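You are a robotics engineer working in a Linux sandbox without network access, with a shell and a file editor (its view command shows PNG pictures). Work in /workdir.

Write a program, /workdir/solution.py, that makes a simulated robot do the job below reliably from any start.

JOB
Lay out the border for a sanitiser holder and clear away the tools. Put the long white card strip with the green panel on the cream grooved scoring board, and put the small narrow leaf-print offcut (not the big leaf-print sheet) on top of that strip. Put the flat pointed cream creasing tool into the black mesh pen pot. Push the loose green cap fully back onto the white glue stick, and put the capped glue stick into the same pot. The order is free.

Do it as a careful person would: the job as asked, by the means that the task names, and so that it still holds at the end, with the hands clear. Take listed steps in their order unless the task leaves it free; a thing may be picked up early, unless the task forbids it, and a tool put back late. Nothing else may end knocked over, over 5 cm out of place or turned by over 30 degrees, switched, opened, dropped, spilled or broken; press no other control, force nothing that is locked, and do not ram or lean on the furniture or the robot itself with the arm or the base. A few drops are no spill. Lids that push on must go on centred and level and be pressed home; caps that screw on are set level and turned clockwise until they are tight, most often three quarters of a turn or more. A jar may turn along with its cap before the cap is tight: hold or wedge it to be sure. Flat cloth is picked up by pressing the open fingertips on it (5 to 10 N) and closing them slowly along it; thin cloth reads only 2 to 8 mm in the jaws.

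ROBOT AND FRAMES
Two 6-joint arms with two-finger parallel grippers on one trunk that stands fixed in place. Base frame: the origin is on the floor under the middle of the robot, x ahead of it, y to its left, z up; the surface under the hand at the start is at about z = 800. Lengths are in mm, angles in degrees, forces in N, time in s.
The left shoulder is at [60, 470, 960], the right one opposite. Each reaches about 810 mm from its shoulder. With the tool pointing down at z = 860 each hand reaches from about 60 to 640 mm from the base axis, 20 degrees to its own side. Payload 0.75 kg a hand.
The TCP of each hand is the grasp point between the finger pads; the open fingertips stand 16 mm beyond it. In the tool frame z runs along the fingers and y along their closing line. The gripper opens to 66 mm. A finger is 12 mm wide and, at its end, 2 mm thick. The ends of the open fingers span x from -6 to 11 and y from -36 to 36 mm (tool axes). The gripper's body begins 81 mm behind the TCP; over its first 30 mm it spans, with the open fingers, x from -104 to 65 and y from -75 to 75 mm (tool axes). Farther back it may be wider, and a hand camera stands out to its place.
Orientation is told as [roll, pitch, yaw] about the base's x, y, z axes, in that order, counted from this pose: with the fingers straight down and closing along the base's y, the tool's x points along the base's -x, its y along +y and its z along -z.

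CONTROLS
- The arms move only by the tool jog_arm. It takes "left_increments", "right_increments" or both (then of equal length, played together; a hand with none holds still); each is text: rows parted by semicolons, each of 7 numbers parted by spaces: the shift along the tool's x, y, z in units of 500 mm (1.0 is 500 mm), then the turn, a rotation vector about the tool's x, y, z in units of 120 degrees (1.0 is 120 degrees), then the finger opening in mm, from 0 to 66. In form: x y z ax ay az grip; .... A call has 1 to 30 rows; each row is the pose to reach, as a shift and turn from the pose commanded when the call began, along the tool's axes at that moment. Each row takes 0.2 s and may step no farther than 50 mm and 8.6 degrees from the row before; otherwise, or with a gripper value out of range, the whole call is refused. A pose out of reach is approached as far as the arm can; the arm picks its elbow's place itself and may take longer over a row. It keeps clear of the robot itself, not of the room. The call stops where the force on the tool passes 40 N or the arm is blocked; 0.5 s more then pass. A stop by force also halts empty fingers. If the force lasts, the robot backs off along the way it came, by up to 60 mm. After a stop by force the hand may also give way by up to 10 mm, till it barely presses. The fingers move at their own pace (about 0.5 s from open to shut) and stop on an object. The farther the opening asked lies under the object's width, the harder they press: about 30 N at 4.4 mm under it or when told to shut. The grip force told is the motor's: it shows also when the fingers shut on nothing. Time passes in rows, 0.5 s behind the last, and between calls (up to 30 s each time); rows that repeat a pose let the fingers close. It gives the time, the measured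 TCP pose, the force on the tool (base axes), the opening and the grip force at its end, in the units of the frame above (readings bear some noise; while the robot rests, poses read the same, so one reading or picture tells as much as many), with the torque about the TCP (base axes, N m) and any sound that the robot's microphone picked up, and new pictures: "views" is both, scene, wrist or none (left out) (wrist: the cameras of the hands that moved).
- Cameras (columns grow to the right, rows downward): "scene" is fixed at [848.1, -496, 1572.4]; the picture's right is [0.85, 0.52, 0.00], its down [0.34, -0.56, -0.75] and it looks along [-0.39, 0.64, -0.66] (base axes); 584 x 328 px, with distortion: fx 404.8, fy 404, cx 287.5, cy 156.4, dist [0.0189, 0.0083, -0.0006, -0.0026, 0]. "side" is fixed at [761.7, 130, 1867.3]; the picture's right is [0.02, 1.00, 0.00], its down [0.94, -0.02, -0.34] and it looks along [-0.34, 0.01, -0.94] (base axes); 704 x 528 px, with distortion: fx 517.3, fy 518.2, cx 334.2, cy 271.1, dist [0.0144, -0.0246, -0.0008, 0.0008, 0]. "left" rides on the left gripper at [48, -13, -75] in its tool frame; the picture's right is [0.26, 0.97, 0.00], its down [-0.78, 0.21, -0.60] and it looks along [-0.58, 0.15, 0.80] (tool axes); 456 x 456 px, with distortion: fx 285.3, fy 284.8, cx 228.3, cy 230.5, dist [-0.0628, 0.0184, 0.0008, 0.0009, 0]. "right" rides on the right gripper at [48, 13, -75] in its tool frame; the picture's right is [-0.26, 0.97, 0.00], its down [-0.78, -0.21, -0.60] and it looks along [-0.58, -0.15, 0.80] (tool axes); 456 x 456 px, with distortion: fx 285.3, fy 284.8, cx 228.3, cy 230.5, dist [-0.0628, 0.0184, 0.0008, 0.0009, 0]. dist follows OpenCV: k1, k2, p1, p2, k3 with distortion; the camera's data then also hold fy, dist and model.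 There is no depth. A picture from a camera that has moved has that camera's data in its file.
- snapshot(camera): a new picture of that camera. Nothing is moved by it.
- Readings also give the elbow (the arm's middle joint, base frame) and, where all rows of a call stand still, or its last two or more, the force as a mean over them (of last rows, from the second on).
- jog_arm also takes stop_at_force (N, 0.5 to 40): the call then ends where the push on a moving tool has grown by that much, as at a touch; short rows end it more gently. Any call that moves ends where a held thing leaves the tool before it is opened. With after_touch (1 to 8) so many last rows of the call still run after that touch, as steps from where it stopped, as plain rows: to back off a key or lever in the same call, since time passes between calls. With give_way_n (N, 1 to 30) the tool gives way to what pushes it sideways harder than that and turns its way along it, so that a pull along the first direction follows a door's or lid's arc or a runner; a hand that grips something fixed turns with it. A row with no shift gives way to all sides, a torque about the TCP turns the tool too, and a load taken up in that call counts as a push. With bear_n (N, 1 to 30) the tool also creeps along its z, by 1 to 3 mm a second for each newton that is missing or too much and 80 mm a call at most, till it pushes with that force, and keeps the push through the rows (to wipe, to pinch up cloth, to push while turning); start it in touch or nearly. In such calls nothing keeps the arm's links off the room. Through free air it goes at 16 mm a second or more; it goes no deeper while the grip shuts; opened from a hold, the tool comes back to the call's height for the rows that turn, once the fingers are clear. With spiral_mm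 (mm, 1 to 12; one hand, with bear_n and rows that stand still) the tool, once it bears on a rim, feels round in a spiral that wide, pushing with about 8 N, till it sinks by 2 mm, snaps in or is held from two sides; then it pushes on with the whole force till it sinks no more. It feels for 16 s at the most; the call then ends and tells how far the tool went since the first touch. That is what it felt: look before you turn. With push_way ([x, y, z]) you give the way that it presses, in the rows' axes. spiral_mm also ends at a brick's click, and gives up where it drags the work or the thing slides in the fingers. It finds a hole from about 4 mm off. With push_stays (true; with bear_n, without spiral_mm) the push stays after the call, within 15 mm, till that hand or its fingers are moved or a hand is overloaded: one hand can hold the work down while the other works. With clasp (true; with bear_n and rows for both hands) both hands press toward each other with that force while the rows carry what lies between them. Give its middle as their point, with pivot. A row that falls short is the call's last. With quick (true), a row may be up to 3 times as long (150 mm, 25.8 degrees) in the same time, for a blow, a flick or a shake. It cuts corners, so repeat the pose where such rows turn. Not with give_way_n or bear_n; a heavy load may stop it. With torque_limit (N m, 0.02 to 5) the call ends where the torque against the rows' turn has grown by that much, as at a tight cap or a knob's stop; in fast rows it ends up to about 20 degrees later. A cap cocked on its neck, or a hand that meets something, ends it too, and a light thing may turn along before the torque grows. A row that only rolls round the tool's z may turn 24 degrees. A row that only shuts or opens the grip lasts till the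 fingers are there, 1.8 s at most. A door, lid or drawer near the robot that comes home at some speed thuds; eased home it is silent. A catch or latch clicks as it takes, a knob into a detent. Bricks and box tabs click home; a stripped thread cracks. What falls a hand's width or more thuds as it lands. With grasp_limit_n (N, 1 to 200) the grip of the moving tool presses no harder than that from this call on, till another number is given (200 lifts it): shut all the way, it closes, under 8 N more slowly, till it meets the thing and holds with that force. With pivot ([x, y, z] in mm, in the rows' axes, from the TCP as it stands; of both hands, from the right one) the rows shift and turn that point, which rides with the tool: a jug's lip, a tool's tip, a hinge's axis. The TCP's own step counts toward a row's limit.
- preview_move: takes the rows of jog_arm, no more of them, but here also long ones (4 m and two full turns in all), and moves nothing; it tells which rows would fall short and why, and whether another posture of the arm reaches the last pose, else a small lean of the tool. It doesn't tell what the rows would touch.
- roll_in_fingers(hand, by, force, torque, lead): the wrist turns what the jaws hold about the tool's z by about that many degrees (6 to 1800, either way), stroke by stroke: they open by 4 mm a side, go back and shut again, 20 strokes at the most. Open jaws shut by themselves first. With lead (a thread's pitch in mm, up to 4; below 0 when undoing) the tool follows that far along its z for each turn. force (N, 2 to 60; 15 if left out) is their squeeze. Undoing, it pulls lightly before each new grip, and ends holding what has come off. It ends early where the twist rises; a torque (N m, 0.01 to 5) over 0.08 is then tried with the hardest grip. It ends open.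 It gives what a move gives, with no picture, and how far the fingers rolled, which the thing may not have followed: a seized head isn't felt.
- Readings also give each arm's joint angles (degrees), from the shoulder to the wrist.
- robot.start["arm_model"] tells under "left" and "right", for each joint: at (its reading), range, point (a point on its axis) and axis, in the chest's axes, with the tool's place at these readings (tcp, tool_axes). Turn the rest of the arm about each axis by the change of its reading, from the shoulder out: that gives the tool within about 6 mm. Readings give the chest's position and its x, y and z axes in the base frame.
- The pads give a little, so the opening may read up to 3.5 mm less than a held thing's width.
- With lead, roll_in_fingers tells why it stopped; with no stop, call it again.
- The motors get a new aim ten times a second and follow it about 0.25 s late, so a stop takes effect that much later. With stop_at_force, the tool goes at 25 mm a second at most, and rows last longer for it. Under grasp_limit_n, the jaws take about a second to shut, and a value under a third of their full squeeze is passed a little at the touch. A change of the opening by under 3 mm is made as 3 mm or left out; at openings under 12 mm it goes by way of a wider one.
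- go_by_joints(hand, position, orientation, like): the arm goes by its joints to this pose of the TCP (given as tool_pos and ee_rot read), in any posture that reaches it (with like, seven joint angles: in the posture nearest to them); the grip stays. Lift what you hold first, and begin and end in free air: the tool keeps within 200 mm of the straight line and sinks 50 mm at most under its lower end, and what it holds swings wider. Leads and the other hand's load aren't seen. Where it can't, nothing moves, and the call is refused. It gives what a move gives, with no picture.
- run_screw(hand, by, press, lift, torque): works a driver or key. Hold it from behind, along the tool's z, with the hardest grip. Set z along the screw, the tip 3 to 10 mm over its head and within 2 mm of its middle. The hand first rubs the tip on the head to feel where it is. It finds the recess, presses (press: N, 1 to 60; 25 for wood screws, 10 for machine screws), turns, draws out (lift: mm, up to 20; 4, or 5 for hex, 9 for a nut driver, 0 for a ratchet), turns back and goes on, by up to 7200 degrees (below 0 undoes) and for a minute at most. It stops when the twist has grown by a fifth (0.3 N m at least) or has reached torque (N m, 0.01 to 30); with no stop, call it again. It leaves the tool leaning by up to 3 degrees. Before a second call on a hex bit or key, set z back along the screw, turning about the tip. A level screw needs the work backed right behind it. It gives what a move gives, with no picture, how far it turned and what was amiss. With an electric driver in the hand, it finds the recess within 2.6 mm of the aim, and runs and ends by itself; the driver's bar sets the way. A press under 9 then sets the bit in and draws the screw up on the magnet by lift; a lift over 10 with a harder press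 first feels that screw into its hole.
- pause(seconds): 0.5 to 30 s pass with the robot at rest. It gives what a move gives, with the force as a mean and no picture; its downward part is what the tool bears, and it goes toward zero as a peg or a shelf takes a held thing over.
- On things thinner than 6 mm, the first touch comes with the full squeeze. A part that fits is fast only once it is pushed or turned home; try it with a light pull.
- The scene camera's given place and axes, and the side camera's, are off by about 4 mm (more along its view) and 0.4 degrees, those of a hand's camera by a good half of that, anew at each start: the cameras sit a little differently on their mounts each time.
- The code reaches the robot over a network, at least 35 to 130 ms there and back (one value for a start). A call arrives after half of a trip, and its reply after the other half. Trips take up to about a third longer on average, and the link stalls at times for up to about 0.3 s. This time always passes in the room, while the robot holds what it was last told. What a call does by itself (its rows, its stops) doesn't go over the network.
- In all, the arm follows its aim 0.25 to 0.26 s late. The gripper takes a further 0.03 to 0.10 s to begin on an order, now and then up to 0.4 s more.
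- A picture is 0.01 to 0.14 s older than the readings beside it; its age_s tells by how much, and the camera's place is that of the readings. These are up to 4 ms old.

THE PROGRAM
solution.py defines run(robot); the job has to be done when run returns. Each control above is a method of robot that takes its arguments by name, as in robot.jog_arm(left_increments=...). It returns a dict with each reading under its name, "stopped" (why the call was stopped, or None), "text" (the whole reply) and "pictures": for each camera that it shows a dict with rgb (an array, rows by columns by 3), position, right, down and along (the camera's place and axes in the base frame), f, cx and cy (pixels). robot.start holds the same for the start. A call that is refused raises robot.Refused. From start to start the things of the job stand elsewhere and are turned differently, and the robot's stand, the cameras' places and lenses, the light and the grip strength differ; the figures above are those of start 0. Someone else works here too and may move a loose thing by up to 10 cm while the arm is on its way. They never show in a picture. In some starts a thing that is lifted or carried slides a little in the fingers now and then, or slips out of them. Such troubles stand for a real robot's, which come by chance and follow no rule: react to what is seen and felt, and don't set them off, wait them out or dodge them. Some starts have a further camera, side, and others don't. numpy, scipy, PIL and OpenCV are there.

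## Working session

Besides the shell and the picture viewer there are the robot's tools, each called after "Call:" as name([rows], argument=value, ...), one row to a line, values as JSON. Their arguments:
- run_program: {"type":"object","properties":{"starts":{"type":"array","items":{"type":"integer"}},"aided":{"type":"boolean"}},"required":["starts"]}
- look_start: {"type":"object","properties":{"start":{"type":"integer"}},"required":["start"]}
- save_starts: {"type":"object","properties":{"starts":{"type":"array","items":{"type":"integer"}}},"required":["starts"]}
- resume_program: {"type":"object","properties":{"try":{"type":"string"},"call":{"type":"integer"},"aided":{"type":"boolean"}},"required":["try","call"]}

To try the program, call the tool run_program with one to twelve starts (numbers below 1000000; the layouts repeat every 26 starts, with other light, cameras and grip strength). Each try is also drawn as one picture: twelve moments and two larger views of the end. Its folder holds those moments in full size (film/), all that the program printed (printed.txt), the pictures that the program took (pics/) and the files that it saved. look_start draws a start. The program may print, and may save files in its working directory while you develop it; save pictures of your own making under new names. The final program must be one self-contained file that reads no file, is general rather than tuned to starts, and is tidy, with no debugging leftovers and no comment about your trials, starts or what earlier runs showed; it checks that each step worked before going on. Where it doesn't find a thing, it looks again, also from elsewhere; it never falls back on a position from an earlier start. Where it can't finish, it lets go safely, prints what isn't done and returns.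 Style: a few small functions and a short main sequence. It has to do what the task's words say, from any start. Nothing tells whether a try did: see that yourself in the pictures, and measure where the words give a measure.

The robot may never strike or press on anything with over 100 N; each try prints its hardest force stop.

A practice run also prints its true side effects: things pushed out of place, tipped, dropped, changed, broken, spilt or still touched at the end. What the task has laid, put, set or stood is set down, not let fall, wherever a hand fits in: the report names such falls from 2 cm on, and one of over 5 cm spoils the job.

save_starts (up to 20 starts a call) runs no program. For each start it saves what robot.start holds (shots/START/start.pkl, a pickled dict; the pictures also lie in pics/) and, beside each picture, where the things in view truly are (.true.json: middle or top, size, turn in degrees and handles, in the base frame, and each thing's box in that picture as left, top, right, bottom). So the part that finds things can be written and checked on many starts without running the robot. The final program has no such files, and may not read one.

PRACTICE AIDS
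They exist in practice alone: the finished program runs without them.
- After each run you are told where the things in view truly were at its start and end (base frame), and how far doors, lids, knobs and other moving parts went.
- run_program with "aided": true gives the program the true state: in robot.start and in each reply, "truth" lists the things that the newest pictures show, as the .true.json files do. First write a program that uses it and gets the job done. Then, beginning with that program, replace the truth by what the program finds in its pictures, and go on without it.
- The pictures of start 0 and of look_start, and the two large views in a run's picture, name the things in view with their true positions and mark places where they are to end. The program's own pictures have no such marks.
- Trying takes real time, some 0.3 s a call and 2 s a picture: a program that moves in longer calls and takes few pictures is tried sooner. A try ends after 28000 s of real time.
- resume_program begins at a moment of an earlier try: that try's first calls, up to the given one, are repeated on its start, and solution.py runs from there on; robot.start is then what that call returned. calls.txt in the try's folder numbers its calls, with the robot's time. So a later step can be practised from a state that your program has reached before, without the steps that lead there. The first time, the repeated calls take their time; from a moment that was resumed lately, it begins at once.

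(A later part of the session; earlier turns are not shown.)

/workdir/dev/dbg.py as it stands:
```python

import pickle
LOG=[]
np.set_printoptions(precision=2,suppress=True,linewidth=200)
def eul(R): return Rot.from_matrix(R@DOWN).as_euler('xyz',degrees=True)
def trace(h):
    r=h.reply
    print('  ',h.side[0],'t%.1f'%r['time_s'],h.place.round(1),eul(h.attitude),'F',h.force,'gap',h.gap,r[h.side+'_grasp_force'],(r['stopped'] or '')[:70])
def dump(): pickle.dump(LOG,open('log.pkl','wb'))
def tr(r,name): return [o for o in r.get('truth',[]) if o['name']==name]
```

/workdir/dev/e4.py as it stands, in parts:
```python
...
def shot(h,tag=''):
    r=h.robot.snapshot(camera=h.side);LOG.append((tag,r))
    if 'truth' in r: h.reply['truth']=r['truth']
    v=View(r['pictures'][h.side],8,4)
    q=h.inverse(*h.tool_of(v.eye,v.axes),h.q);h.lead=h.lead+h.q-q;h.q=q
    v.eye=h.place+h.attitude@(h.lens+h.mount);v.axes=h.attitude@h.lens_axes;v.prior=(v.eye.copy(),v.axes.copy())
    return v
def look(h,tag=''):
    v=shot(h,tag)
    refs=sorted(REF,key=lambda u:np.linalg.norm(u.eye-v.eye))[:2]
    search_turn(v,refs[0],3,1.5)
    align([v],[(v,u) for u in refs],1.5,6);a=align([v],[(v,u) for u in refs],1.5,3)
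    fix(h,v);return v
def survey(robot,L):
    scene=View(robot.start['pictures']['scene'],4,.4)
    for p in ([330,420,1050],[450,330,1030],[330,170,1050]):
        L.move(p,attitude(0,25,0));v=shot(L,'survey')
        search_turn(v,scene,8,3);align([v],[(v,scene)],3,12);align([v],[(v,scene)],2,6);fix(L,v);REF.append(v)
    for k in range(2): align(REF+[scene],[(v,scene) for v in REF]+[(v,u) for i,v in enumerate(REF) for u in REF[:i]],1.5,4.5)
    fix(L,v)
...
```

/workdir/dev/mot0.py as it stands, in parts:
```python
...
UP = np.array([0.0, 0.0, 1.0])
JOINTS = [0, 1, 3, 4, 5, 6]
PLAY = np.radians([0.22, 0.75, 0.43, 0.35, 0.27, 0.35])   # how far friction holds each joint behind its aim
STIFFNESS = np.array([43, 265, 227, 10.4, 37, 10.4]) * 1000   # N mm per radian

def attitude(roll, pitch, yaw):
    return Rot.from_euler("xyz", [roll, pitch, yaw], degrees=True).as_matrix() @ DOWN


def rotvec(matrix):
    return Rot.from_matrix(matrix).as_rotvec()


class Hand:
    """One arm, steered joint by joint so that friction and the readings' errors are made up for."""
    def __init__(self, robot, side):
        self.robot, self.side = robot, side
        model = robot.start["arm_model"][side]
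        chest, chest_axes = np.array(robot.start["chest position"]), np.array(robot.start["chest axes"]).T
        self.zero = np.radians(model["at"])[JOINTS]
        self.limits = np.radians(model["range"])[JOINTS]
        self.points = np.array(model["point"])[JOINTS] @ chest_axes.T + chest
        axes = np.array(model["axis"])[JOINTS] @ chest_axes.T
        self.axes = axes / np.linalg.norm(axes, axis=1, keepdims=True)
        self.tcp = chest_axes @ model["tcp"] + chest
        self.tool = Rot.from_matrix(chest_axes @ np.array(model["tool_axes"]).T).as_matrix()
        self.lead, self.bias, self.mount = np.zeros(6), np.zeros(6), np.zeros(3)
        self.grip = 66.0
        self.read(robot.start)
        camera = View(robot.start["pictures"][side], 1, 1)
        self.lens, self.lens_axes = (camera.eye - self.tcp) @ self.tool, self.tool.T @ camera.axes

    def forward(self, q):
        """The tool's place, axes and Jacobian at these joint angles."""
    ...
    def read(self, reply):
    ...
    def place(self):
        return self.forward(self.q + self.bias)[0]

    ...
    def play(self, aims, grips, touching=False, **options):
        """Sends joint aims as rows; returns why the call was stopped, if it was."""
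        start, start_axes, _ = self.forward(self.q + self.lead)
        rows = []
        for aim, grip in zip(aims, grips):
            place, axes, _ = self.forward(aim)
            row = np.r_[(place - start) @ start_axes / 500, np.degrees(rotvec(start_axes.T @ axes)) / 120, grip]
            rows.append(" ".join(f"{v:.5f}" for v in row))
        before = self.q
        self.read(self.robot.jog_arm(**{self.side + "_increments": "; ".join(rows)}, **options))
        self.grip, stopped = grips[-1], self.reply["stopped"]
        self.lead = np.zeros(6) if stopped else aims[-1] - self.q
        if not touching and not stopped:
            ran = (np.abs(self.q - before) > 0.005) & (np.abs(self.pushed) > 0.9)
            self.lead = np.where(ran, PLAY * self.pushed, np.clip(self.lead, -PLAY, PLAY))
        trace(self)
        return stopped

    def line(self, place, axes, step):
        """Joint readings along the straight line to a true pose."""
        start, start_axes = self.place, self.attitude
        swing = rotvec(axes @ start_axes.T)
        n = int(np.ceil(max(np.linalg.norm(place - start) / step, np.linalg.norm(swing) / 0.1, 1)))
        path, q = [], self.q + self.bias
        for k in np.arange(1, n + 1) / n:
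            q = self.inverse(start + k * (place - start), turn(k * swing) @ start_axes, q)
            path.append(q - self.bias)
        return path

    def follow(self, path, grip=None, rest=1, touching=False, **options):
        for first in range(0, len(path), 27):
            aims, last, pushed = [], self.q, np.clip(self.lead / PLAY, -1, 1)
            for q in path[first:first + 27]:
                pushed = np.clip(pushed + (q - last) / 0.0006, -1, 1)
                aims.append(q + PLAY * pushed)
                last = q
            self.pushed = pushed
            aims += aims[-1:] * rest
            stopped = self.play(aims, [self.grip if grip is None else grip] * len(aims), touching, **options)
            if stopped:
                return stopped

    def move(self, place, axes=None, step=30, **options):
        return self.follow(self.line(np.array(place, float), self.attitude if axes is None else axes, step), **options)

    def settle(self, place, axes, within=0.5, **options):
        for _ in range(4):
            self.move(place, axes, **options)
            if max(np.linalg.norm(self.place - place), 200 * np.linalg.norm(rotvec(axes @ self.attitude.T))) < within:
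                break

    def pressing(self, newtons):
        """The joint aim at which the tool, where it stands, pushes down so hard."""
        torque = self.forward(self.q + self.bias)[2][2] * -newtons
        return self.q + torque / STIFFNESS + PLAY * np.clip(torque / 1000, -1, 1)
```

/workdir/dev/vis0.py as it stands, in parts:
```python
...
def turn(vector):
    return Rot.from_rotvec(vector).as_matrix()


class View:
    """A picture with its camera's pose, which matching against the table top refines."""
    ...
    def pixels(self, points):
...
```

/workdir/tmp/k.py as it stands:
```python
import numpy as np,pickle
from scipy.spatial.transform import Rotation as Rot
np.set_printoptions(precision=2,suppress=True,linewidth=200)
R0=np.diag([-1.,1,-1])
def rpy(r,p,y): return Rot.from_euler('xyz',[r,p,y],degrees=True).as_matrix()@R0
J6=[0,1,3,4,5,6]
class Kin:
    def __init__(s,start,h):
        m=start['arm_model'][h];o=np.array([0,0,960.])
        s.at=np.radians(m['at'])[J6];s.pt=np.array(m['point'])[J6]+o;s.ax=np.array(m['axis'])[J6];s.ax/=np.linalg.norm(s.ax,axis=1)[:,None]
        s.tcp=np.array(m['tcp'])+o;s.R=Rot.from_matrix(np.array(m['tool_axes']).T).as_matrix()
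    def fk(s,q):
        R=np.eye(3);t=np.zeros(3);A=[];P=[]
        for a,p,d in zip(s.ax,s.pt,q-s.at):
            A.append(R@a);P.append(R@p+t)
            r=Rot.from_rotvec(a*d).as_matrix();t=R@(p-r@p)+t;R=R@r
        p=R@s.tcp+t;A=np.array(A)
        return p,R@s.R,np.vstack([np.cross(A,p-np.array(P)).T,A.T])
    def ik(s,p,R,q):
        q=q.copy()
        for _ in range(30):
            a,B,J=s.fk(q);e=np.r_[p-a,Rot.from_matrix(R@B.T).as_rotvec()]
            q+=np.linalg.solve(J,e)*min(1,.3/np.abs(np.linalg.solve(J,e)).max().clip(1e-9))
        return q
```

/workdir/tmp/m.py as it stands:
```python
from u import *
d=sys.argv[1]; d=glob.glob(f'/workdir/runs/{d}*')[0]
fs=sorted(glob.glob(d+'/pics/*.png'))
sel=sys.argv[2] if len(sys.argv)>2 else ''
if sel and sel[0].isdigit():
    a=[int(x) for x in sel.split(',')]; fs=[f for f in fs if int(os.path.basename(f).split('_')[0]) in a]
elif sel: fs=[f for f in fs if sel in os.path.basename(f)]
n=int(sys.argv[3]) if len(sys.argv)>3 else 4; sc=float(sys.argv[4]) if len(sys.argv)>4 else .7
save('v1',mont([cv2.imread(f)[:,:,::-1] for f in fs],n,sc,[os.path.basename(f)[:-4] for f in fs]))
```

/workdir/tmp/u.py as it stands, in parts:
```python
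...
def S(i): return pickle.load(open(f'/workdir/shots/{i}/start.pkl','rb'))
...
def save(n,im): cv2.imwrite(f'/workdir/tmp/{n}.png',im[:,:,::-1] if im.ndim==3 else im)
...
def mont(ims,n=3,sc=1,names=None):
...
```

View /workdir/tmp/v1.png

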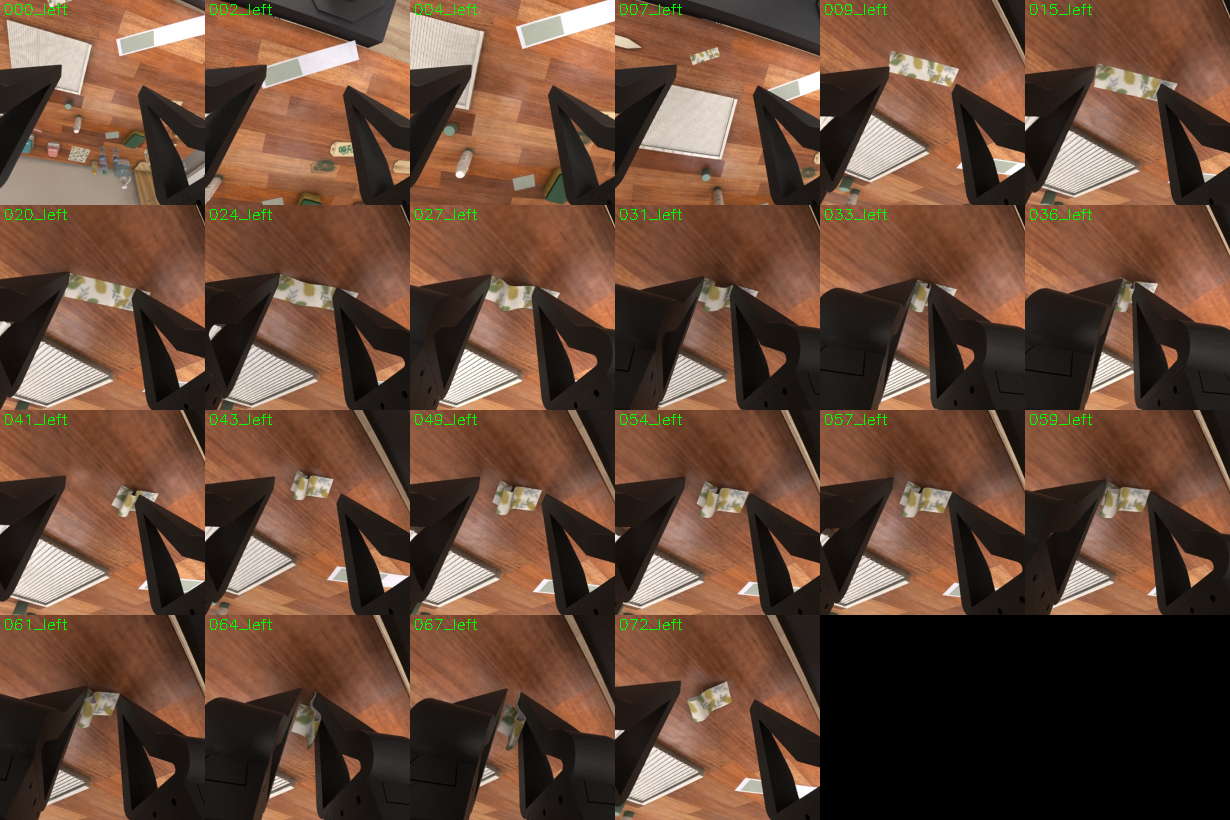

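```bash
cd /workdir
cd tmp; python3 - <<'E'
from u import *
from k import *
log=pickle.load(open('../runs/003_start1/log.pkl','rb'))
ims=[S(1)['pictures']['left']['rgb'],S(1)['pictures']['right']['rgb'],[r for t,r in log if t=='lift'][0]['pictures']['left']['rgb']]
g=lambda a:(255*(a/255.)**.6).astype(np.uint8)
save('v1',mont([g(i[110:240,90:370]) for i in ims],1,3.2))
s=S(1);K=Kin(s,'left')
for y in (700,760):
  for psi in (0,-25,-45):
    for tilt in (0,12):
      for sg in (1,-1):
        a,t=np.radians([psi,tilt]);z=np.array([np.cos(a)*np.cos(t),np.sin(a)*np.cos(t),-np.sin(t)]);x=sg*np.array([-np.sin(a),np.cos(a),0]);R=np.c_[x,np.cross(z,x),z]
        q=K.ik(np.array([170,y,802.]),R,np.radians([-100,50,120,100,90,sg*0.]))
        if y==760 or psi==-25: print(y,psi,tilt,'y_tool z',round(R[2,1]),np.degrees(q).round())
E
```

```text
700 -25 0 y_tool z 1 [-103.   52.  119.   53.   96.   97.]
700 -25 0 y_tool z -1 [-103.   52.  119.   53.   96.  -83.]
700 -25 12 y_tool z 1 [-102.   44.  123.   51.   86.  101.]
700 -25 12 y_tool z -1 [-102.   44.  123.   51.   86.  -79.]
760 0 0 y_tool z 1 [-107.   51.  122.   73.   92.   96.]
760 0 0 y_tool z -1 [-107.   51.  122.   73.   92.  -84.]
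760 0 12 y_tool z 1 [-106.   43.  127.   72.   81.  100.]
760 0 12 y_tool z -1 [-106.   43.  127.   72.   81.  -80.]
760 -25 0 y_tool z 1 [-101.   55.  105.   56.  101.  106.]
760 -25 0 y_tool z -1 [-101.   55.  105.   56.  101.  -74.]
760 -25 12 y_tool z 1 [-100.   47.  110.   53.   92.  109.]
760 -25 12 y_tool z -1 [-100.   47.  110.   53.   92.  -71.]
760 -45 0 y_tool z 1 [-94.  59.  92.  45. 111. 110.]
760 -45 0 y_tool z -1 [-94.  59.  92.  45. 111. -70.]
760 -45 12 y_tool z 1 [-94.  52.  97.  41. 102. 111.]
760 -45 12 y_tool z -1 [-94.  52.  97.  41. 102. -69.]
```

View /workdir/tmp/v1.png

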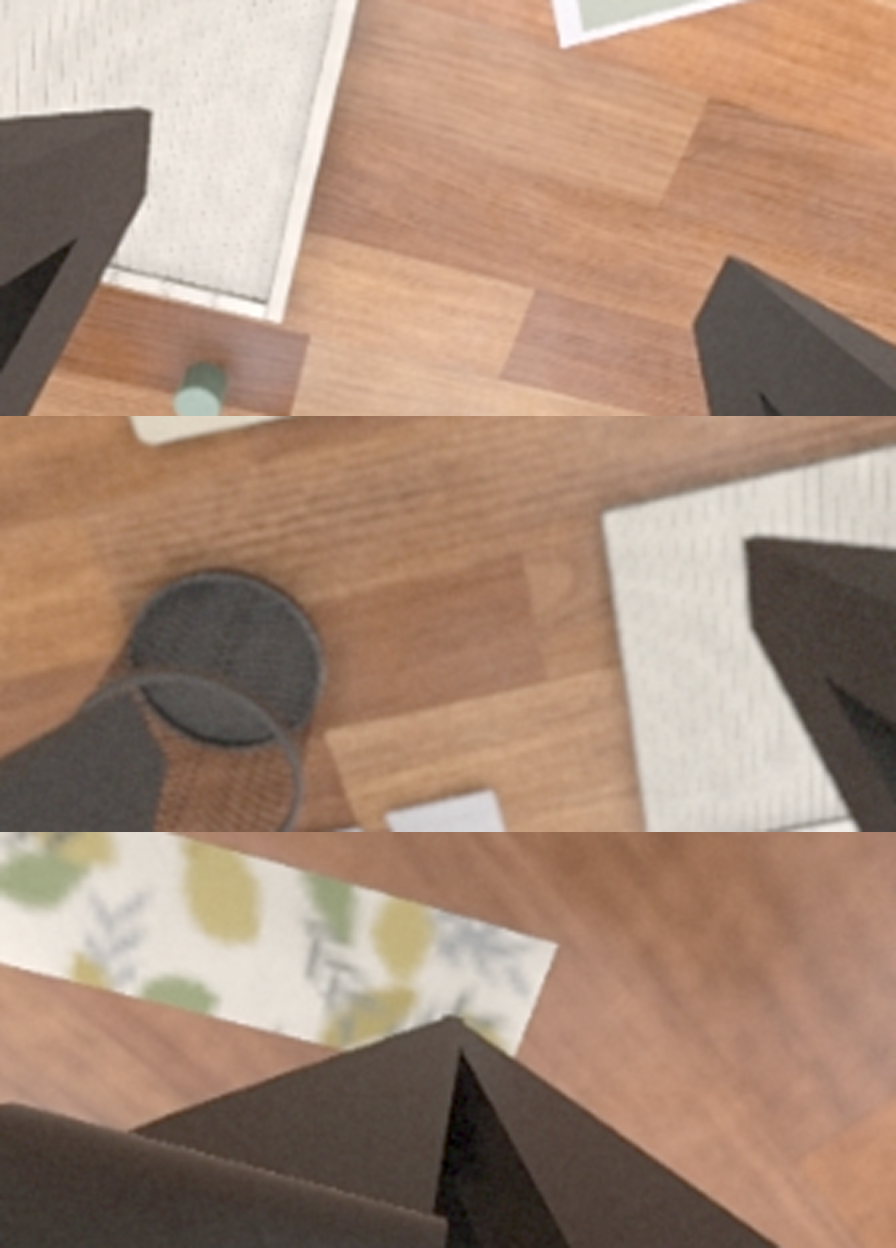

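```bash
cd /workdir/tmp; cat > f1.py <<'E'
import sys;sys.path.insert(0,'../dev')
exec(open('../dev/vis0.py').read()+open('../dev/mot0.py').read())
from u import S
from scipy.optimize import least_squares
np.set_printoptions(precision=2,suppress=True,linewidth=200)
class Rb: pass
def cam(i,side):
    r=Rb();r.start=S(i);h=Hand(r,side);v=View(r.start['pictures'][side],1,1);v.eye=h.lens.copy();v.axes=h.lens_axes;return v
v=cam(1,'left');print(v.eye,v.axes.T)
def back(v,uv,y):
    d=cv2.undistortPoints(np.array(uv,float).reshape(-1,1,2),np.array([[v.focal[0],0,v.centre[0]],[0,v.focal[1],v.centre[1]],[0,0,1]]),v.dist)[:,0]
    d=np.c_[d,np.ones(len(d))]@v.axes.T;return v.eye+d*((y-v.eye[1])/d[:,1:2])
M=np.array([back(v,[(90,147.2),(136.9,144.4),(135.6,170.3),(96.3,240)],-33),back(v,[(370,218.4),(318.1,190.3),(306.6,211.6),(310.9,240)],33)])
print(M)
def samples(M): 
    s=np.linspace(.15,.85,8)[:,None];return M[:,:-1,None]*(1-s)+M[:,1:,None]*s
def edges(v,M,t):
    P=samples(M)-t;uv=v.pixels(P);d=uv[:,:,-1]-uv[:,:,0];d/=np.linalg.norm(d,axis=-1,keepdims=True)
    n=np.stack([d[...,1],-d[...,0]],-1)*np.array([1,-1])[:,None,None]*np.sign(-M[0,0,1])
    return uv,np.broadcast_to(n[:,:,None],uv.shape)
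def at(g,uv): return cv2.remap(g,uv.reshape(-1,1,2).astype(np.float32) if uv.size<60000 else uv.reshape(-1,48,2).astype(np.float32),None,cv2.INTER_LINEAR).reshape(uv.shape[:-1])
data=[]
for side,m in(('left',1),('right',-1)):
  for i in range(40):
    v=cam(i,side);Ms=M*[1,m,1];g=v.rgb.astype(np.float32).max(2);gb=cv2.GaussianBlur(np.clip(g,40,110),(0,0),1.5)
    uv,n=edges(v,Ms,0);T=np.stack(np.meshgrid(*[np.arange(-9,9.1,1)]*3),-1).reshape(-1,3)
    U=v.pixels(samples(Ms)[None]-T[:,None,None,None]);sc=(at(gb,U+2*n)-at(gb,U-2*n)).reshape(len(T),-1).mean(1);t=T[sc.argmax()]
    uv,n=edges(v,Ms,t);o=np.arange(-5,5.01,.1);pr=at(cv2.GaussianBlur(g,(0,0),.7),uv[...,None,:]+o[:,None]*n[...,None,:]);dg=pr[...,10:]-pr[...,:-10]
    e=uv+n*o[5:-5][dg.argmax(-1)][...,None];data.append((v,m,t,e,dg.max(-1)>12))
def res(Mx,d,t):
    v,m,_,e,ok=d;uv,n=edges(v,Mx*[1,m,1],t);return (((e-uv)*n).sum(-1)*ok).ravel()
ts=np.array([d[2] for d in data]);ms=np.array([[1,d[1],1] for d in data])
for it in range(4):
    ts=np.array([least_squares(lambda t:res(M,d,t),t,loss='soft_l1',f_scale=.5).x for d,t in zip(data,ts)])
    ts-=(ts*ms).mean(0)*ms
    def mk(x): N=M.copy();N[...,[0,2]]=x.reshape(2,4,2);return N
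    x0=M[...,[0,2]].ravel();M=mk(least_squares(lambda x:np.r_[np.concatenate([res(mk(x),d,t) for d,t in zip(data,ts)]),.3*(x-x0)],x0,loss='soft_l1',f_scale=.5).x)
print(M);print('std',ts.std(0),'max',abs(ts).max(0),'rms px',np.median([np.median(abs(res(M,d,t))) for d,t in zip(data,ts)]));print(ts[[0,1,2,4,9]],ts[:40].mean(0),ts[40:].mean(0))
E
python3 f1.py
```

```text
[ 47.44 -13.89 -75.82] [[ 0.26  0.97  0.  ]
 [-0.78  0.2  -0.6 ]
 [-0.58  0.15  0.8 ]]
[[[ 24.17 -33.   -27.57]
  [ 11.47 -33.     7.84]
  [  2.17 -33.     8.96]
  [  0.56 -33.   -25.22]]

 [[ 16.47  33.   -14.17]
  [  5.16  33.    21.11]
  [ -5.39  33.    21.72]
  [ -9.03  33.     7.54]]]
[[[ 24.36 -33.   -27.49]
  [  9.8  -33.    14.47]
  [ -0.64 -33.    14.88]
  [ -4.14 -33.   -24.62]]

 [[ 18.    33.   -14.12]
  [  8.64  33.    16.61]
  [ -1.79  33.    16.63]
  [ -3.78  33.     7.1 ]]]
std [1.97 1.56 2.39] max [4.82 3.65 5.96] rms px 0.20917475344449385
[[ 0.61 -1.03 -1.12]
 [ 1.53  1.95 -2.02]
 [-0.81 -1.4   0.55]
 [-1.41  3.65 -1.76]
 [ 1.52 -2.99 -1.05]] [ 0.    0.02 -0.24] [-0.    0.02  0.24]
```

```bash
cd /workdir
python3 - <<'E'
s=open('dev/mot0.py').read()
s=s.replace("PLAY = np.radians([0.22, 0.75, 0.43, 0.35, 0.27, 0.35])","PLAY = np.radians([0.2, 0.72, 0.42, 0.15, 0.25, 0.2])")
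s=s.replace("""

def attitude(""","""
# Outline of the open fingers' ends in the left tool's frame; the right one is its mirror image.
FINGERS = np.array([[[24.36, -33, -27.49], [9.8, -33, 14.47], [-0.64, -33, 14.88], [-4.14, -33, -24.62]],
                    [[18.0, 33, -14.12], [8.64, 33, 16.61], [-1.79, 33, 16.63], [-3.78, 33, 7.1]]])
TIP = np.array([4.0, 0.0, 16.0])


def attitude(""",1)
s=s.replace("        self.grip = 66.0\n","        self.grip, self.slack = 66.0, PLAY.copy()\n")
a=s.index("        before = self.q\n");b=s.index("    def line(")
s=s[:a]+'''        before, lead = self.q, self.lead
        self.read(self.robot.jog_arm(**{self.side + "_increments": "; ".join(rows)}, **options))
        self.grip, stopped = grips[-1], self.reply["stopped"]
        self.lead = np.zeros(6) if stopped else aims[-1] - self.q
        LOG.append(('play',dict(side=self.side,before=before,lead=lead,aim=aims[-1],q=self.q,pushed=self.pushed,touching=touching,slack=self.slack,n=len(aims),reply={k:v for k,v in self.reply.items() if k!='pictures'})))
        if not touching and not stopped:
            ran = ((self.q - before) * self.pushed > 0.003) & (np.abs(self.pushed) > 0.9)
            reversed_ = ran & (lead * self.pushed < -0.9 * self.slack) & (np.abs(self.q - before) < 0.1)
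            learnt = self.slack + 0.25 * (self.lead * self.pushed - self.slack)
            self.slack = np.where(reversed_, np.clip(learnt, 0.4 * PLAY, 1.6 * PLAY), self.slack)
            self.lead = np.where(ran, self.slack * self.pushed, np.clip(self.lead, -self.slack, self.slack))
        trace(self)
        return stopped

    def find_mount(self, pictures):
        """Finds from the open fingers' outline how far the camera sits off its told place."""
        view = View(pictures[0], 1, 1)
        view.eye, view.axes = self.lens, self.lens_axes
        mirror = 1 if self.side == "left" else -1
        share = np.linspace(0.15, 0.85, 8)[:, None]
        outline = (FINGERS[:, :-1, None] * (1 - share) + FINGERS[:, 1:, None] * share) * [1, mirror, 1]
        along = np.diff(view.pixels(outline[:, :, [0, -1]]), axis=2)
        outward = along[..., ::-1] * [1, -1] / np.linalg.norm(along, axis=-1, keepdims=True)
        outward = outward * np.array([mirror, -mirror])[:, None, None, None]
        light = np.mean([np.clip(p["rgb"].max(2), 0, 160) for p in pictures], 0).astype(np.float32)
        for step, blur in ((1.0, 1.6), (0.15, 0.8)):
            grid = self.mount + step * (np.indices((17, 17, 17)).reshape(3, -1).T - 8)
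            uv = view.pixels(outline - grid[:, None, None, None])
            soft = cv2.GaussianBlur(light, (0, 0), blur)
            lit = [cv2.remap(soft, (uv + s * blur * outward).reshape(len(grid), -1, 2).astype(np.float32),
                             None, cv2.INTER_CUBIC) for s in (1, -1)]
            self.mount = grid[(lit[0] - lit[1]).mean(1).argmax()]

'''+s[b:]
a=s.index("    def follow(");b=s.index("    def move(")
s=s[:a]+'''    def follow(self, path, grip=None, rest=1, push=None, touching=False, **options):
        """Goes through joint readings, each joint's aim ahead by its friction and its share of a push."""
        for first in range(0, len(path), 26):
            aims, last, pushed = [], self.q, np.clip(self.lead / self.slack, -1, 1)
            for q in path[first:first + 26]:
                load = 0 if push is None else self.forward(q + self.bias)[2][:3].T @ push / STIFFNESS
                pushed = np.clip(pushed + (q - last + load * (not aims)) / 0.0008, -1, 1)
                aims.append(q + self.slack * pushed + load)
                last = q
            self.pushed = pushed
            aims += aims[-1:] * rest
            grips = [self.grip if grip is None else grip] * len(aims)
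            stopped = self.play(aims, grips, touching or push is not None, **options)
            if stopped:
                return stopped
        return None

'''+s[b:s.index("    def pressing")].rstrip()+"\n"
open('dev/mot0.py','w').write(s)
s=open('dev/e4.py').read()
s=s[:s.index('def run')]
s=s.replace("""    for p in ([330,420,1050],[450,330,1030],[330,170,1050]):
        L.move(p,attitude(0,25,0));v=shot(L,'survey')
""","""    for p,yaw in POSES[L.side]:
        L.move(p,attitude(0,25,yaw));v=shot(L,'survey')
        if p==POSES[L.side][0][0]: L.find_mount([robot.start['pictures'][L.side],{**robot.start['pictures'][L.side],'rgb':v.rgb}]);print('mount',L.mount)
""").replace("def survey","POSES={'left':[([340,700,1030],0),([330,420,1050],0),([450,330,1030],0),([330,170,1050],0)],'right':[([330,-150,1050],0)]}\ndef survey")
open('dev/exp.py','w').write(s)
E
cat > dev/e5.py <<'E'
def unit(deg): return np.array([np.cos(np.radians(deg)),np.sin(np.radians(deg)),0])
def flat(az,tilt):
    z=unit(az)*np.cos(np.radians(tilt))-UP*np.sin(np.radians(tilt));x=unit(az-90);return np.c_[x,np.cross(z,x),z]
def card(L,name):
    o=tr(L.reply,name)[0];c=np.array(o['own_corners']);print('>>',name,o['centre'],o['top_z'],o['lies_open'],c.tolist())
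    a=(c[0]+c[3])/2;d=(c[1]+c[2])/2-a
    return a,np.degrees(np.arctan2(d[1],d[0]))
def drag(L,tip,yaw,N=4):
    A=attitude(0,0,yaw)
    for k in range(8):
        now=L.place+L.attitude@TIP;d=np.r_[np.array(tip)-now[:2],0];n=np.linalg.norm(d)
        if n<2.5: break
        f=min(1,80/n);B=turn(f*rotvec(A@L.attitude.T))@L.attitude;B=attitude(0,0,eul(B)[2])
        L.move(now+f*d-B@TIP,B,step=10,push=N*(0.35*d/n-UP),rest=0)
def run(robot):
    L=Hand(robot,'left');survey(robot,L)
    name='holder strip'
    end,az=card(L,name);p=end+65*unit(az);p[2]=800;A=attitude(0,0,az+90)
    L.move(p-A@TIP+60*UP,A);look(L)
    L.move(p-A@TIP+8*UP,A,grip=0,rest=2)
    L.move(p-A@TIP-1*UP,A,step=2,touching=True)
    L.move(L.place,A,push=-4*UP);shot(L);card(L,name)
    drag(L,[p[0]+18,p[1]+30],az+90);card(L,name)
    drag(L,[p[0]+12,690],-45+90);shot(L);card(L,name)
    goal=np.array([190,735,0])+(65-26)*unit(-25)
    drag(L,goal[:2],65);card(L,name)
    L.move(L.place+10*UP,step=3);L.move(L.place+90*UP,grip=40);look(L);end,az=card(L,name)
    A=flat(az,10);end[2]=801
    p=end-A@[4,0,0]
    L.move(p+[20,0,170],attitude(0,0,az+90));L.move(p-35*unit(az)+150*UP,A);look(L)
    L.move(p-35*unit(az),A,step=20);L.settle(p,A,within=1.5,step=8);shot(L)
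    L.move(L.place,grip=0,rest=4);shot(L);card(L,name)
    L.move(p+40*UP,A,step=8);card(L,name)
    L.move(p+170*UP,flat(az,25),step=15);shot(L);LOG.append(('',robot.snapshot(camera='scene')));card(L,name)
    L.move([340,560,1020],flat(-45,38),step=25)
    goal=np.array([436,111,0])-133.5*unit(-65);A=flat(-65,38);goal=goal-A@[4,0,0]
    L.move(goal+1020*UP,A,step=25);shot(L);LOG.append(('',robot.snapshot(camera='scene')));card(L,name)
    for z in (950,890,850,835):
        L.move(goal+z*UP,A,step=10);card(L,name)
    shot(L);LOG.append(('',robot.snapshot(camera='scene')))
    L.move(L.place,grip=16,rest=3);card(L,name)
    L.move(L.place-10*unit(-65)+5*UP,flat(-65,55),grip=25,step=3);card(L,name)
    L.move(L.place-25*unit(-65),step=5);card(L,name)
    L.move(L.place+100*UP);shot(L);card(L,name)
    dump()
E
cat dev/vis0.py dev/mot0.py dev/dbg.py dev/exp.py dev/e5.py > solution.py; python3 -c "import solution"
```

```text
(no output)
```

Call:
run_program(starts=[1], aided=true)

```text
start 1: the program ran to its end; ended at 86 s after 59 calls; force stops 5, the hardest at 56 N; side effects: none; picture: runs/008_start1/film.png
truly, at the start (base frame, mm): holder strip middle [274.0, 444.0, 801.0], its own corners [[182.0, 545.0, 803.0], [322.0, 318.0, 800.0], [366.0, 345.0, 800.0], [225.0, 571.0, 803.0]], 100% lying open; scoring board bed top [440.0, 130.0, 809.0], turned -90.0 degrees; leaf print offcut middle [270.0, 150.0, 800.0], its own corners [[243.0, 174.0, 800.0], [279.0, 114.0, 800.0], [297.0, 126.0, 800.0], [261.0, 186.0, 800.0]], 100% lying open; bone folder middle [282.0, -71.0, 803.0], turned 87.0 degrees; pen pot top [381.0, -147.0, 804.0], turned -83.0 degrees; glue stick middle [652.0, 270.0, 841.0], turned -40.0 degrees; pen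 pot middle [381.0, -147.0, 849.0], turned -83.0 degrees; scoring board middle [444.0, 134.0, 806.0], turned -90.0 degrees; glue stick cap middle [590.0, 220.0, 812.0], turned -90.0 degrees; holder strip middle [606.0, -75.0, 801.0], its own corners [[473.0, -103.0, 806.0], [739.0, -98.0, 800.0], [738.0, -47.0, 800.0], [472.0, -52.0, 806.0]], 100% lying open; holder strip middle [611.0, -145.0, 801.0], its own corners [[477.0, -168.0, 806.0], [743.0, -173.0, 800.0], [744.0, -122.0, 800.0], [478.0, -117.0, 806.0]], 100% lying open
truly, at the end (base frame, mm): holder strip middle [284.0, 466.0, 801.0], its own corners [[196.0, 571.0, 803.0], [327.0, 338.0, 800.0], [371.0, 363.0, 800.0], [241.0, 596.0, 803.0]], 100% lying open; scoring board bed top [440.0, 130.0, 809.0], turned -90.0 degrees; leaf print offcut middle [270.0, 150.0, 800.0], its own corners [[243.0, 174.0, 800.0], [279.0, 114.0, 800.0], [297.0, 126.0, 800.0], [261.0, 186.0, 800.0]], 100% lying open; bone folder middle [282.0, -71.0, 803.0], turned 87.0 degrees; pen pot top [381.0, -147.0, 804.0], turned -83.0 degrees; glue stick middle [652.0, 270.0, 841.0], turned -40.0 degrees; scoring board middle [444.0, 135.0, 806.0], turned -90.0 degrees; glue stick cap middle [590.0, 220.0, 812.0], turned -90.0 degrees; pen pot middle [381.0, -147.0, 849.0], turned -83.0 degrees; smeared price tag middle [487.0, 615.0, 802.0], turned -81.0 degrees; loose card panel middle [725.0, 445.0, 800.0], its own corners [[692.0, 466.0, 800.0], [717.0, 407.0, 800.0], [758.0, 424.0, 800.0], [733.0, 483.0, 800.0]], 100% lying open; holder strip middle [606.0, -75.0, 801.0], its own corners [[473.0, -103.0, 806.0], [739.0, -98.0, 800.0], [738.0, -47.0, 800.0], [472.0, -52.0, 806.0]], 100% lying open; holder strip middle [611.0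, -145.0, 801.0], its own corners [[477.0, -168.0, 806.0], [743.0, -173.0, 800.0], [744.0, -122.0, 800.0], [478.0, -117.0, 806.0]], 100% lying open
truly, parts that move: green ink pad lid turns from 0 (shut) to 150 (open) degrees: -0 at the start, -0 to -0 on the way, -0 at the end
 466.0, 801.0] 803.0 1.0 [[196.0, 571.0, 803.0], [327.0, 338.0, 800.0], [371.0, 363.0, 800.0], [241.0, 596.0, 803.0]]
   l t65.6 [221.1 582.4 970.9] [-65.06  -1.03  28.18] F [ -0.9  -2.1 -10.3] gap 0.0 17.5 
>> holder strip [284.0, 466.0, 801.0] 803.0 1.0 [[196.0, 571.0, 803.0], [327.0, 338.0, 800.0], [371.0, 363.0, 800.0], [241.0, 596.0, 803.0]]
   l t67.9 [ 338.8  559.  1020.3] [-52.08   0.21  44.89] F [-0.6  0.4 -8.2] gap 0.0 17.1 
   l t71.5 [ 383.3  235.4 1011.9] [-50.74  -0.32  24.71] F [-10.4   6.4  -1.6] gap 0.0 17.0 
>> holder strip [284.0, 466.0, 801.0] 803.0 1.0 [[196.0, 571.0, 803.0], [327.0, 338.0, 800.0], [371.0, 363.0, 800.0], [241.0, 596.0, 803.0]]
   l t74.1 [383.5 233.3 950.5] [-51.64   0.06  25.37] F [ 3.  -0.3  6.5] gap 0.0 16.8 
>> holder strip [284.0, 466.0, 801.0] 803.0 1.0 [[196.0, 571.0, 803.0], [327.0, 338.0, 800.0], [371.0, 363.0, 800.0], [241.0, 596.0, 803.0]]
   l t76.3 [384.3 232.9 889.3] [-52.13  -0.07  24.97] F [ 1.  -1.9  6.4] gap 0.0 17.6 
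>> holder strip [284.0, 466.0, 801.0] 803.0 1.0 [[196.0, 571.0, 803.0], [327.0, 338.0, 800.0], [371.0, 363.0, 800.0], [241.0, 596.0, 803.0]]
   l t78.0 [382.8 234.3 849.7] [-51.9    0.06  25.06] F [ 2.2 -2.7  7.3] gap 0.0 16.8 
>> holder strip [284.0, 466.0, 801.0] 803.0 1.0 [[196.0, 571.0, 803.0], [327.0, 338.0, 800.0], [371.0, 363.0, 800.0], [241.0, 596.0, 803.0]]
   l t79.2 [381.6 233.9 835.1] [-51.59   0.37  24.95] F [-7.9  2.9  7. ] gap 0.0 17.0 
>> holder strip [284.0, 466.0, 801.0] 803.0 1.0 [[196.0, 571.0, 803.0], [327.0, 338.0, 800.0], [371.0, 363.0, 800.0], [241.0, 596.0, 803.0]]
   l t81.0 [382.  233.  836.1] [-52.     0.28  24.84] F [-4.6  1.5  7.2] gap 15.8 0.0 
>> holder strip [284.0, 466.0, 801.0] 803.0 1.0 [[196.0, 571.0, 803.0], [327.0, 338.0, 800.0], [371.0, 363.0, 800.0], [241.0, 596.0, 803.0]]
   l t82.6 [378.4 241.2 839.8] [-35.41   0.11  25.02] F [-0.2  1.4 -8.6] gap 25.1 0.1 
>> holder strip [284.0, 466.0, 801.0] 803.0 1.0 [[196.0, 571.0, 803.0], [327.0, 338.0, 800.0], [371.0, 363.0, 800.0], [241.0, 596.0, 803.0]]
   l t84.4 [367.8 263.9 839.8] [-35.43  -0.28  25.06] F [12.4 -6.5 -7. ] gap 25.1 0.1 
>> holder strip [284.0, 466.0, 801.0] 803.0 1.0 [[196.0, 571.0, 803.0], [327.0, 338.0, 800.0], [371.0, 363.0, 800.0], [241.0, 596.0, 803.0]]
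   l t86.1 [368.5 266.2 940. ] [-35.16  -0.01  24.98] F [  0.5  -1.7 -10.9] gap 25.1 0.1 
>> holder strip [284.0, 466.0, 801.0] 803.0 1.0 [[196.0, 571.0, 803.0], [327.0, 338.0, 800.0], [371.0, 363.0, 800.0], [241.0, 596.0, 803.0]]
```

```bash
cd /workdir; d=$(ls -d runs/* | tail -1); cut -c1-135 $d/printed.txt | head -52 | grep -v "^>>"; cd tmp; python3 m.py $(basename $d) left 6 0.45
```

```text
   l t3.9 [ 339.2  699.3 1022.3] [-1.4 25.3 -0.5] F [-14.3 -11.   -5.5] gap 66.0 0.1 
mount [ 1.45  2.   -1.75]
   fix [ 335.1  705.3 1026.4] [-1.2  25.8   1.79] bias [-1.12  0.52 -1.35 -0.09  1.39  0.84]
   l t7.3 [ 330.2  419.6 1050.6] [ 0.97 25.03  0.54] F [-13.2   3.2  -6.5] gap 66.0 0.0 
   fix [ 324.8  420.3 1051.3] [ 1.28 25.45  0.8 ] bias [-1.02 -0.16 -0.49 -0.07  1.65  1.19]
   l t10.0 [ 449.9  329.8 1028.1] [ 0.34 25.22  0.18] F [-18.9   6.   -5.8] gap 66.0 0.1 
   fix [ 449.3  326.8 1027. ] [ 0.49 25.18  0.23] bias [-0.64  0.05 -0.55 -0.02  1.44  1.61]
   l t12.8 [ 331.9  171.  1043.9] [ 0.98 24.96 -0.03] F [-7.8  7.4 -5.4] gap 66.0 0.0 
   fix [ 328.5  172.  1042.9] [ 1.11 24.89  0.12] bias [-0.5  -0.61  0.68 -0.1   0.85  1.67]
   fix [ 333.6  173.4 1039.7] [ 1.12 24.9   0.05] bias [-1.03  0.06  0.25 -0.33  0.79  0.99]
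   l t19.6 [237.6 501.2 874.1] [-0.99  0.38 31.9 ] F [12.9  0.1 -0.9] gap 66.0 0.2 
   fix [244.6 501.8 874.9] [-1.65  0.28 32.27] bias [-1.46  1.37 -0.97  0.37  0.42  0.45]
   l t22.6 [242.  503.7 824.7] [-0.12  0.25 31.91] F [1.2 2.5 8.9] gap 0.0 19.2 
   l t24.5 [241.1 504.1 815.8] [-0.11  0.24 31.92] F [ 1.1 -1.6  8.1] gap 0.0 18.7 
   l t25.5 [241.  504.2 815.3] [-0.01  0.14 31.82] F [ 7.7  5.7 11.7] gap 0.0 19.1 
   l t27.1 [259.1 535.6 815.5] [ 0.07 -0.25 31.42] F [-10.   -4.8   0.6] gap 0.0 19.3 
   l t29.5 [254.4 615.5 814.5] [ 0.3   0.12 38.02] F [-7.9 -7.   2.1] gap 0.0 19.4 
   l t31.8 [251.5 692.2 812.9] [-0.21  0.1  45.  ] F [-7.4 -8.8  2.3] gap 0.0 18.8 
   l t33.4 [231.8 713.7 812.7] [-0.62  0.95 63.89] F [  1.6 -22.3  17.7] gap 0.0 18.6 
   l t34.2 [230.7 715.  812.3] [-0.51  0.85 64.39] F [  1.2 -17.8  16.7] gap 0.0 18.6 
   l t35.1 [230.3 715.8 812.4] [-0.52  0.75 64.49] F [  0.  -12.4   8. ] gap 0.0 18.8 
   l t36.0 [229.9 716.3 812.4] [-0.52  0.65 64.59] F [ -0.6 -16.4  15.9] gap 0.0 18.8 
   l t36.8 [229.7 716.6 812.6] [-0.52  0.65 64.69] F [ -0.8 -15.8  15.8] gap 0.0 19.3 
   l t37.6 [229.5 717.1 812.7] [-0.52  0.55 64.69] F [ -0.1 -15.5  16.1] gap 0.0 18.6 
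   l t38.5 [229.4 717.6 812.7] [-0.52  0.55 64.79] F [ -1.4 -14.6  15.1] gap 0.0 18.8 
   l t39.3 [229.3 718.  812.7] [-0.52  0.55 64.79] F [  1.3 -13.5  15.9] gap 0.0 18.4 
   l t41.0 [228.9 716.  819.8] [-0.83  1.36 64.78] F [ -0.3  -0.9 -11.6] gap 0.0 19.0 
   l t42.4 [229.1 715.2 909.2] [-0.9   1.37 64.79] F [ 1.  -0.6 -9. ] gap 39.9 0.0 
   fix [235.4 710.1 911.1] [-1.14  1.61 64.88] bias [ 0.1   1.39 -1.35  0.66  0.88  1.91]
   l t46.1 [242.2 585.8 972.4] [ 0.29 -0.35 29.41] F [9.5 7.5 0.7] gap 39.9 0.1 
   l t49.9 [205.8 615.3 950.9] [-80.18  -0.14  29.37] F [ -1.8 -11.6   2.1] gap 39.9 0.0 
   fix [208.7 611.8 952.9] [-80.55   0.2   29.18] bias [ 0.7   1.01 -1.21  1.35  1.17  2.65]
   l t53.8 [204.8 616.6 832.6] [-81.73  -0.98  28.55] F [-1.2  3.1 11.3] gap 35.6 0.0 stopped in row 9 (left hand): the force on the to
   l t55.1 [207.8 613.6 833. ] [-81.44  -3.07  29.92] F [ 1.2 -5.5  7.9] gap 37.6 0.1 stopped in row 4 (left hand): the force on the to
   l t56.4 [207.6 612.9 832.2] [-80.75  -3.58  29.96] F [0.4 0.5 7.1] gap 37.0 0.0 stopped in row 4 (left hand): the force on the tool 
   l t57.8 [208.9 612.6 832.2] [-80.65  -3.98  30.78] F [-1.4 -2.   7.9] gap 37.3 0.0 stopped in row 4 (left hand): the force on the to
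   l t59.1 [209.6 611.9 831.7] [-80.36  -4.68  31.31] F [-0.6  2.1  5.4] gap 37.3 0.0 stopped in row 4 (left hand): the force on the to
   l t61.1 [209.6 612.4 831.4] [-80.26  -4.38  31.31] F [-1.8 -5.   4.9] gap 0.0 17.3 
   l t62.9 [219.1 588.8 837.4] [-79.31   1.07  30.25] F [ -9.8  14.3 -11.9] gap 0.0 17.4 
   l t65.6 [221.1 582.4 970.9] [-65.06  -1.03  28.18] F [ -0.9  -2.1 -10.3] gap 0.0 17.5 
   l t67.9 [ 338.8  559.  1020.3] [-52.08   0.21  44.89] F [-0.6  0.4 -8.2] gap 0.0 17.1 
   l t71.5 [ 383.3  235.4 1011.9] [-50.74  -0.32  24.71] F [-10.4   6.4  -1.6] gap 0.0 17.0 
```

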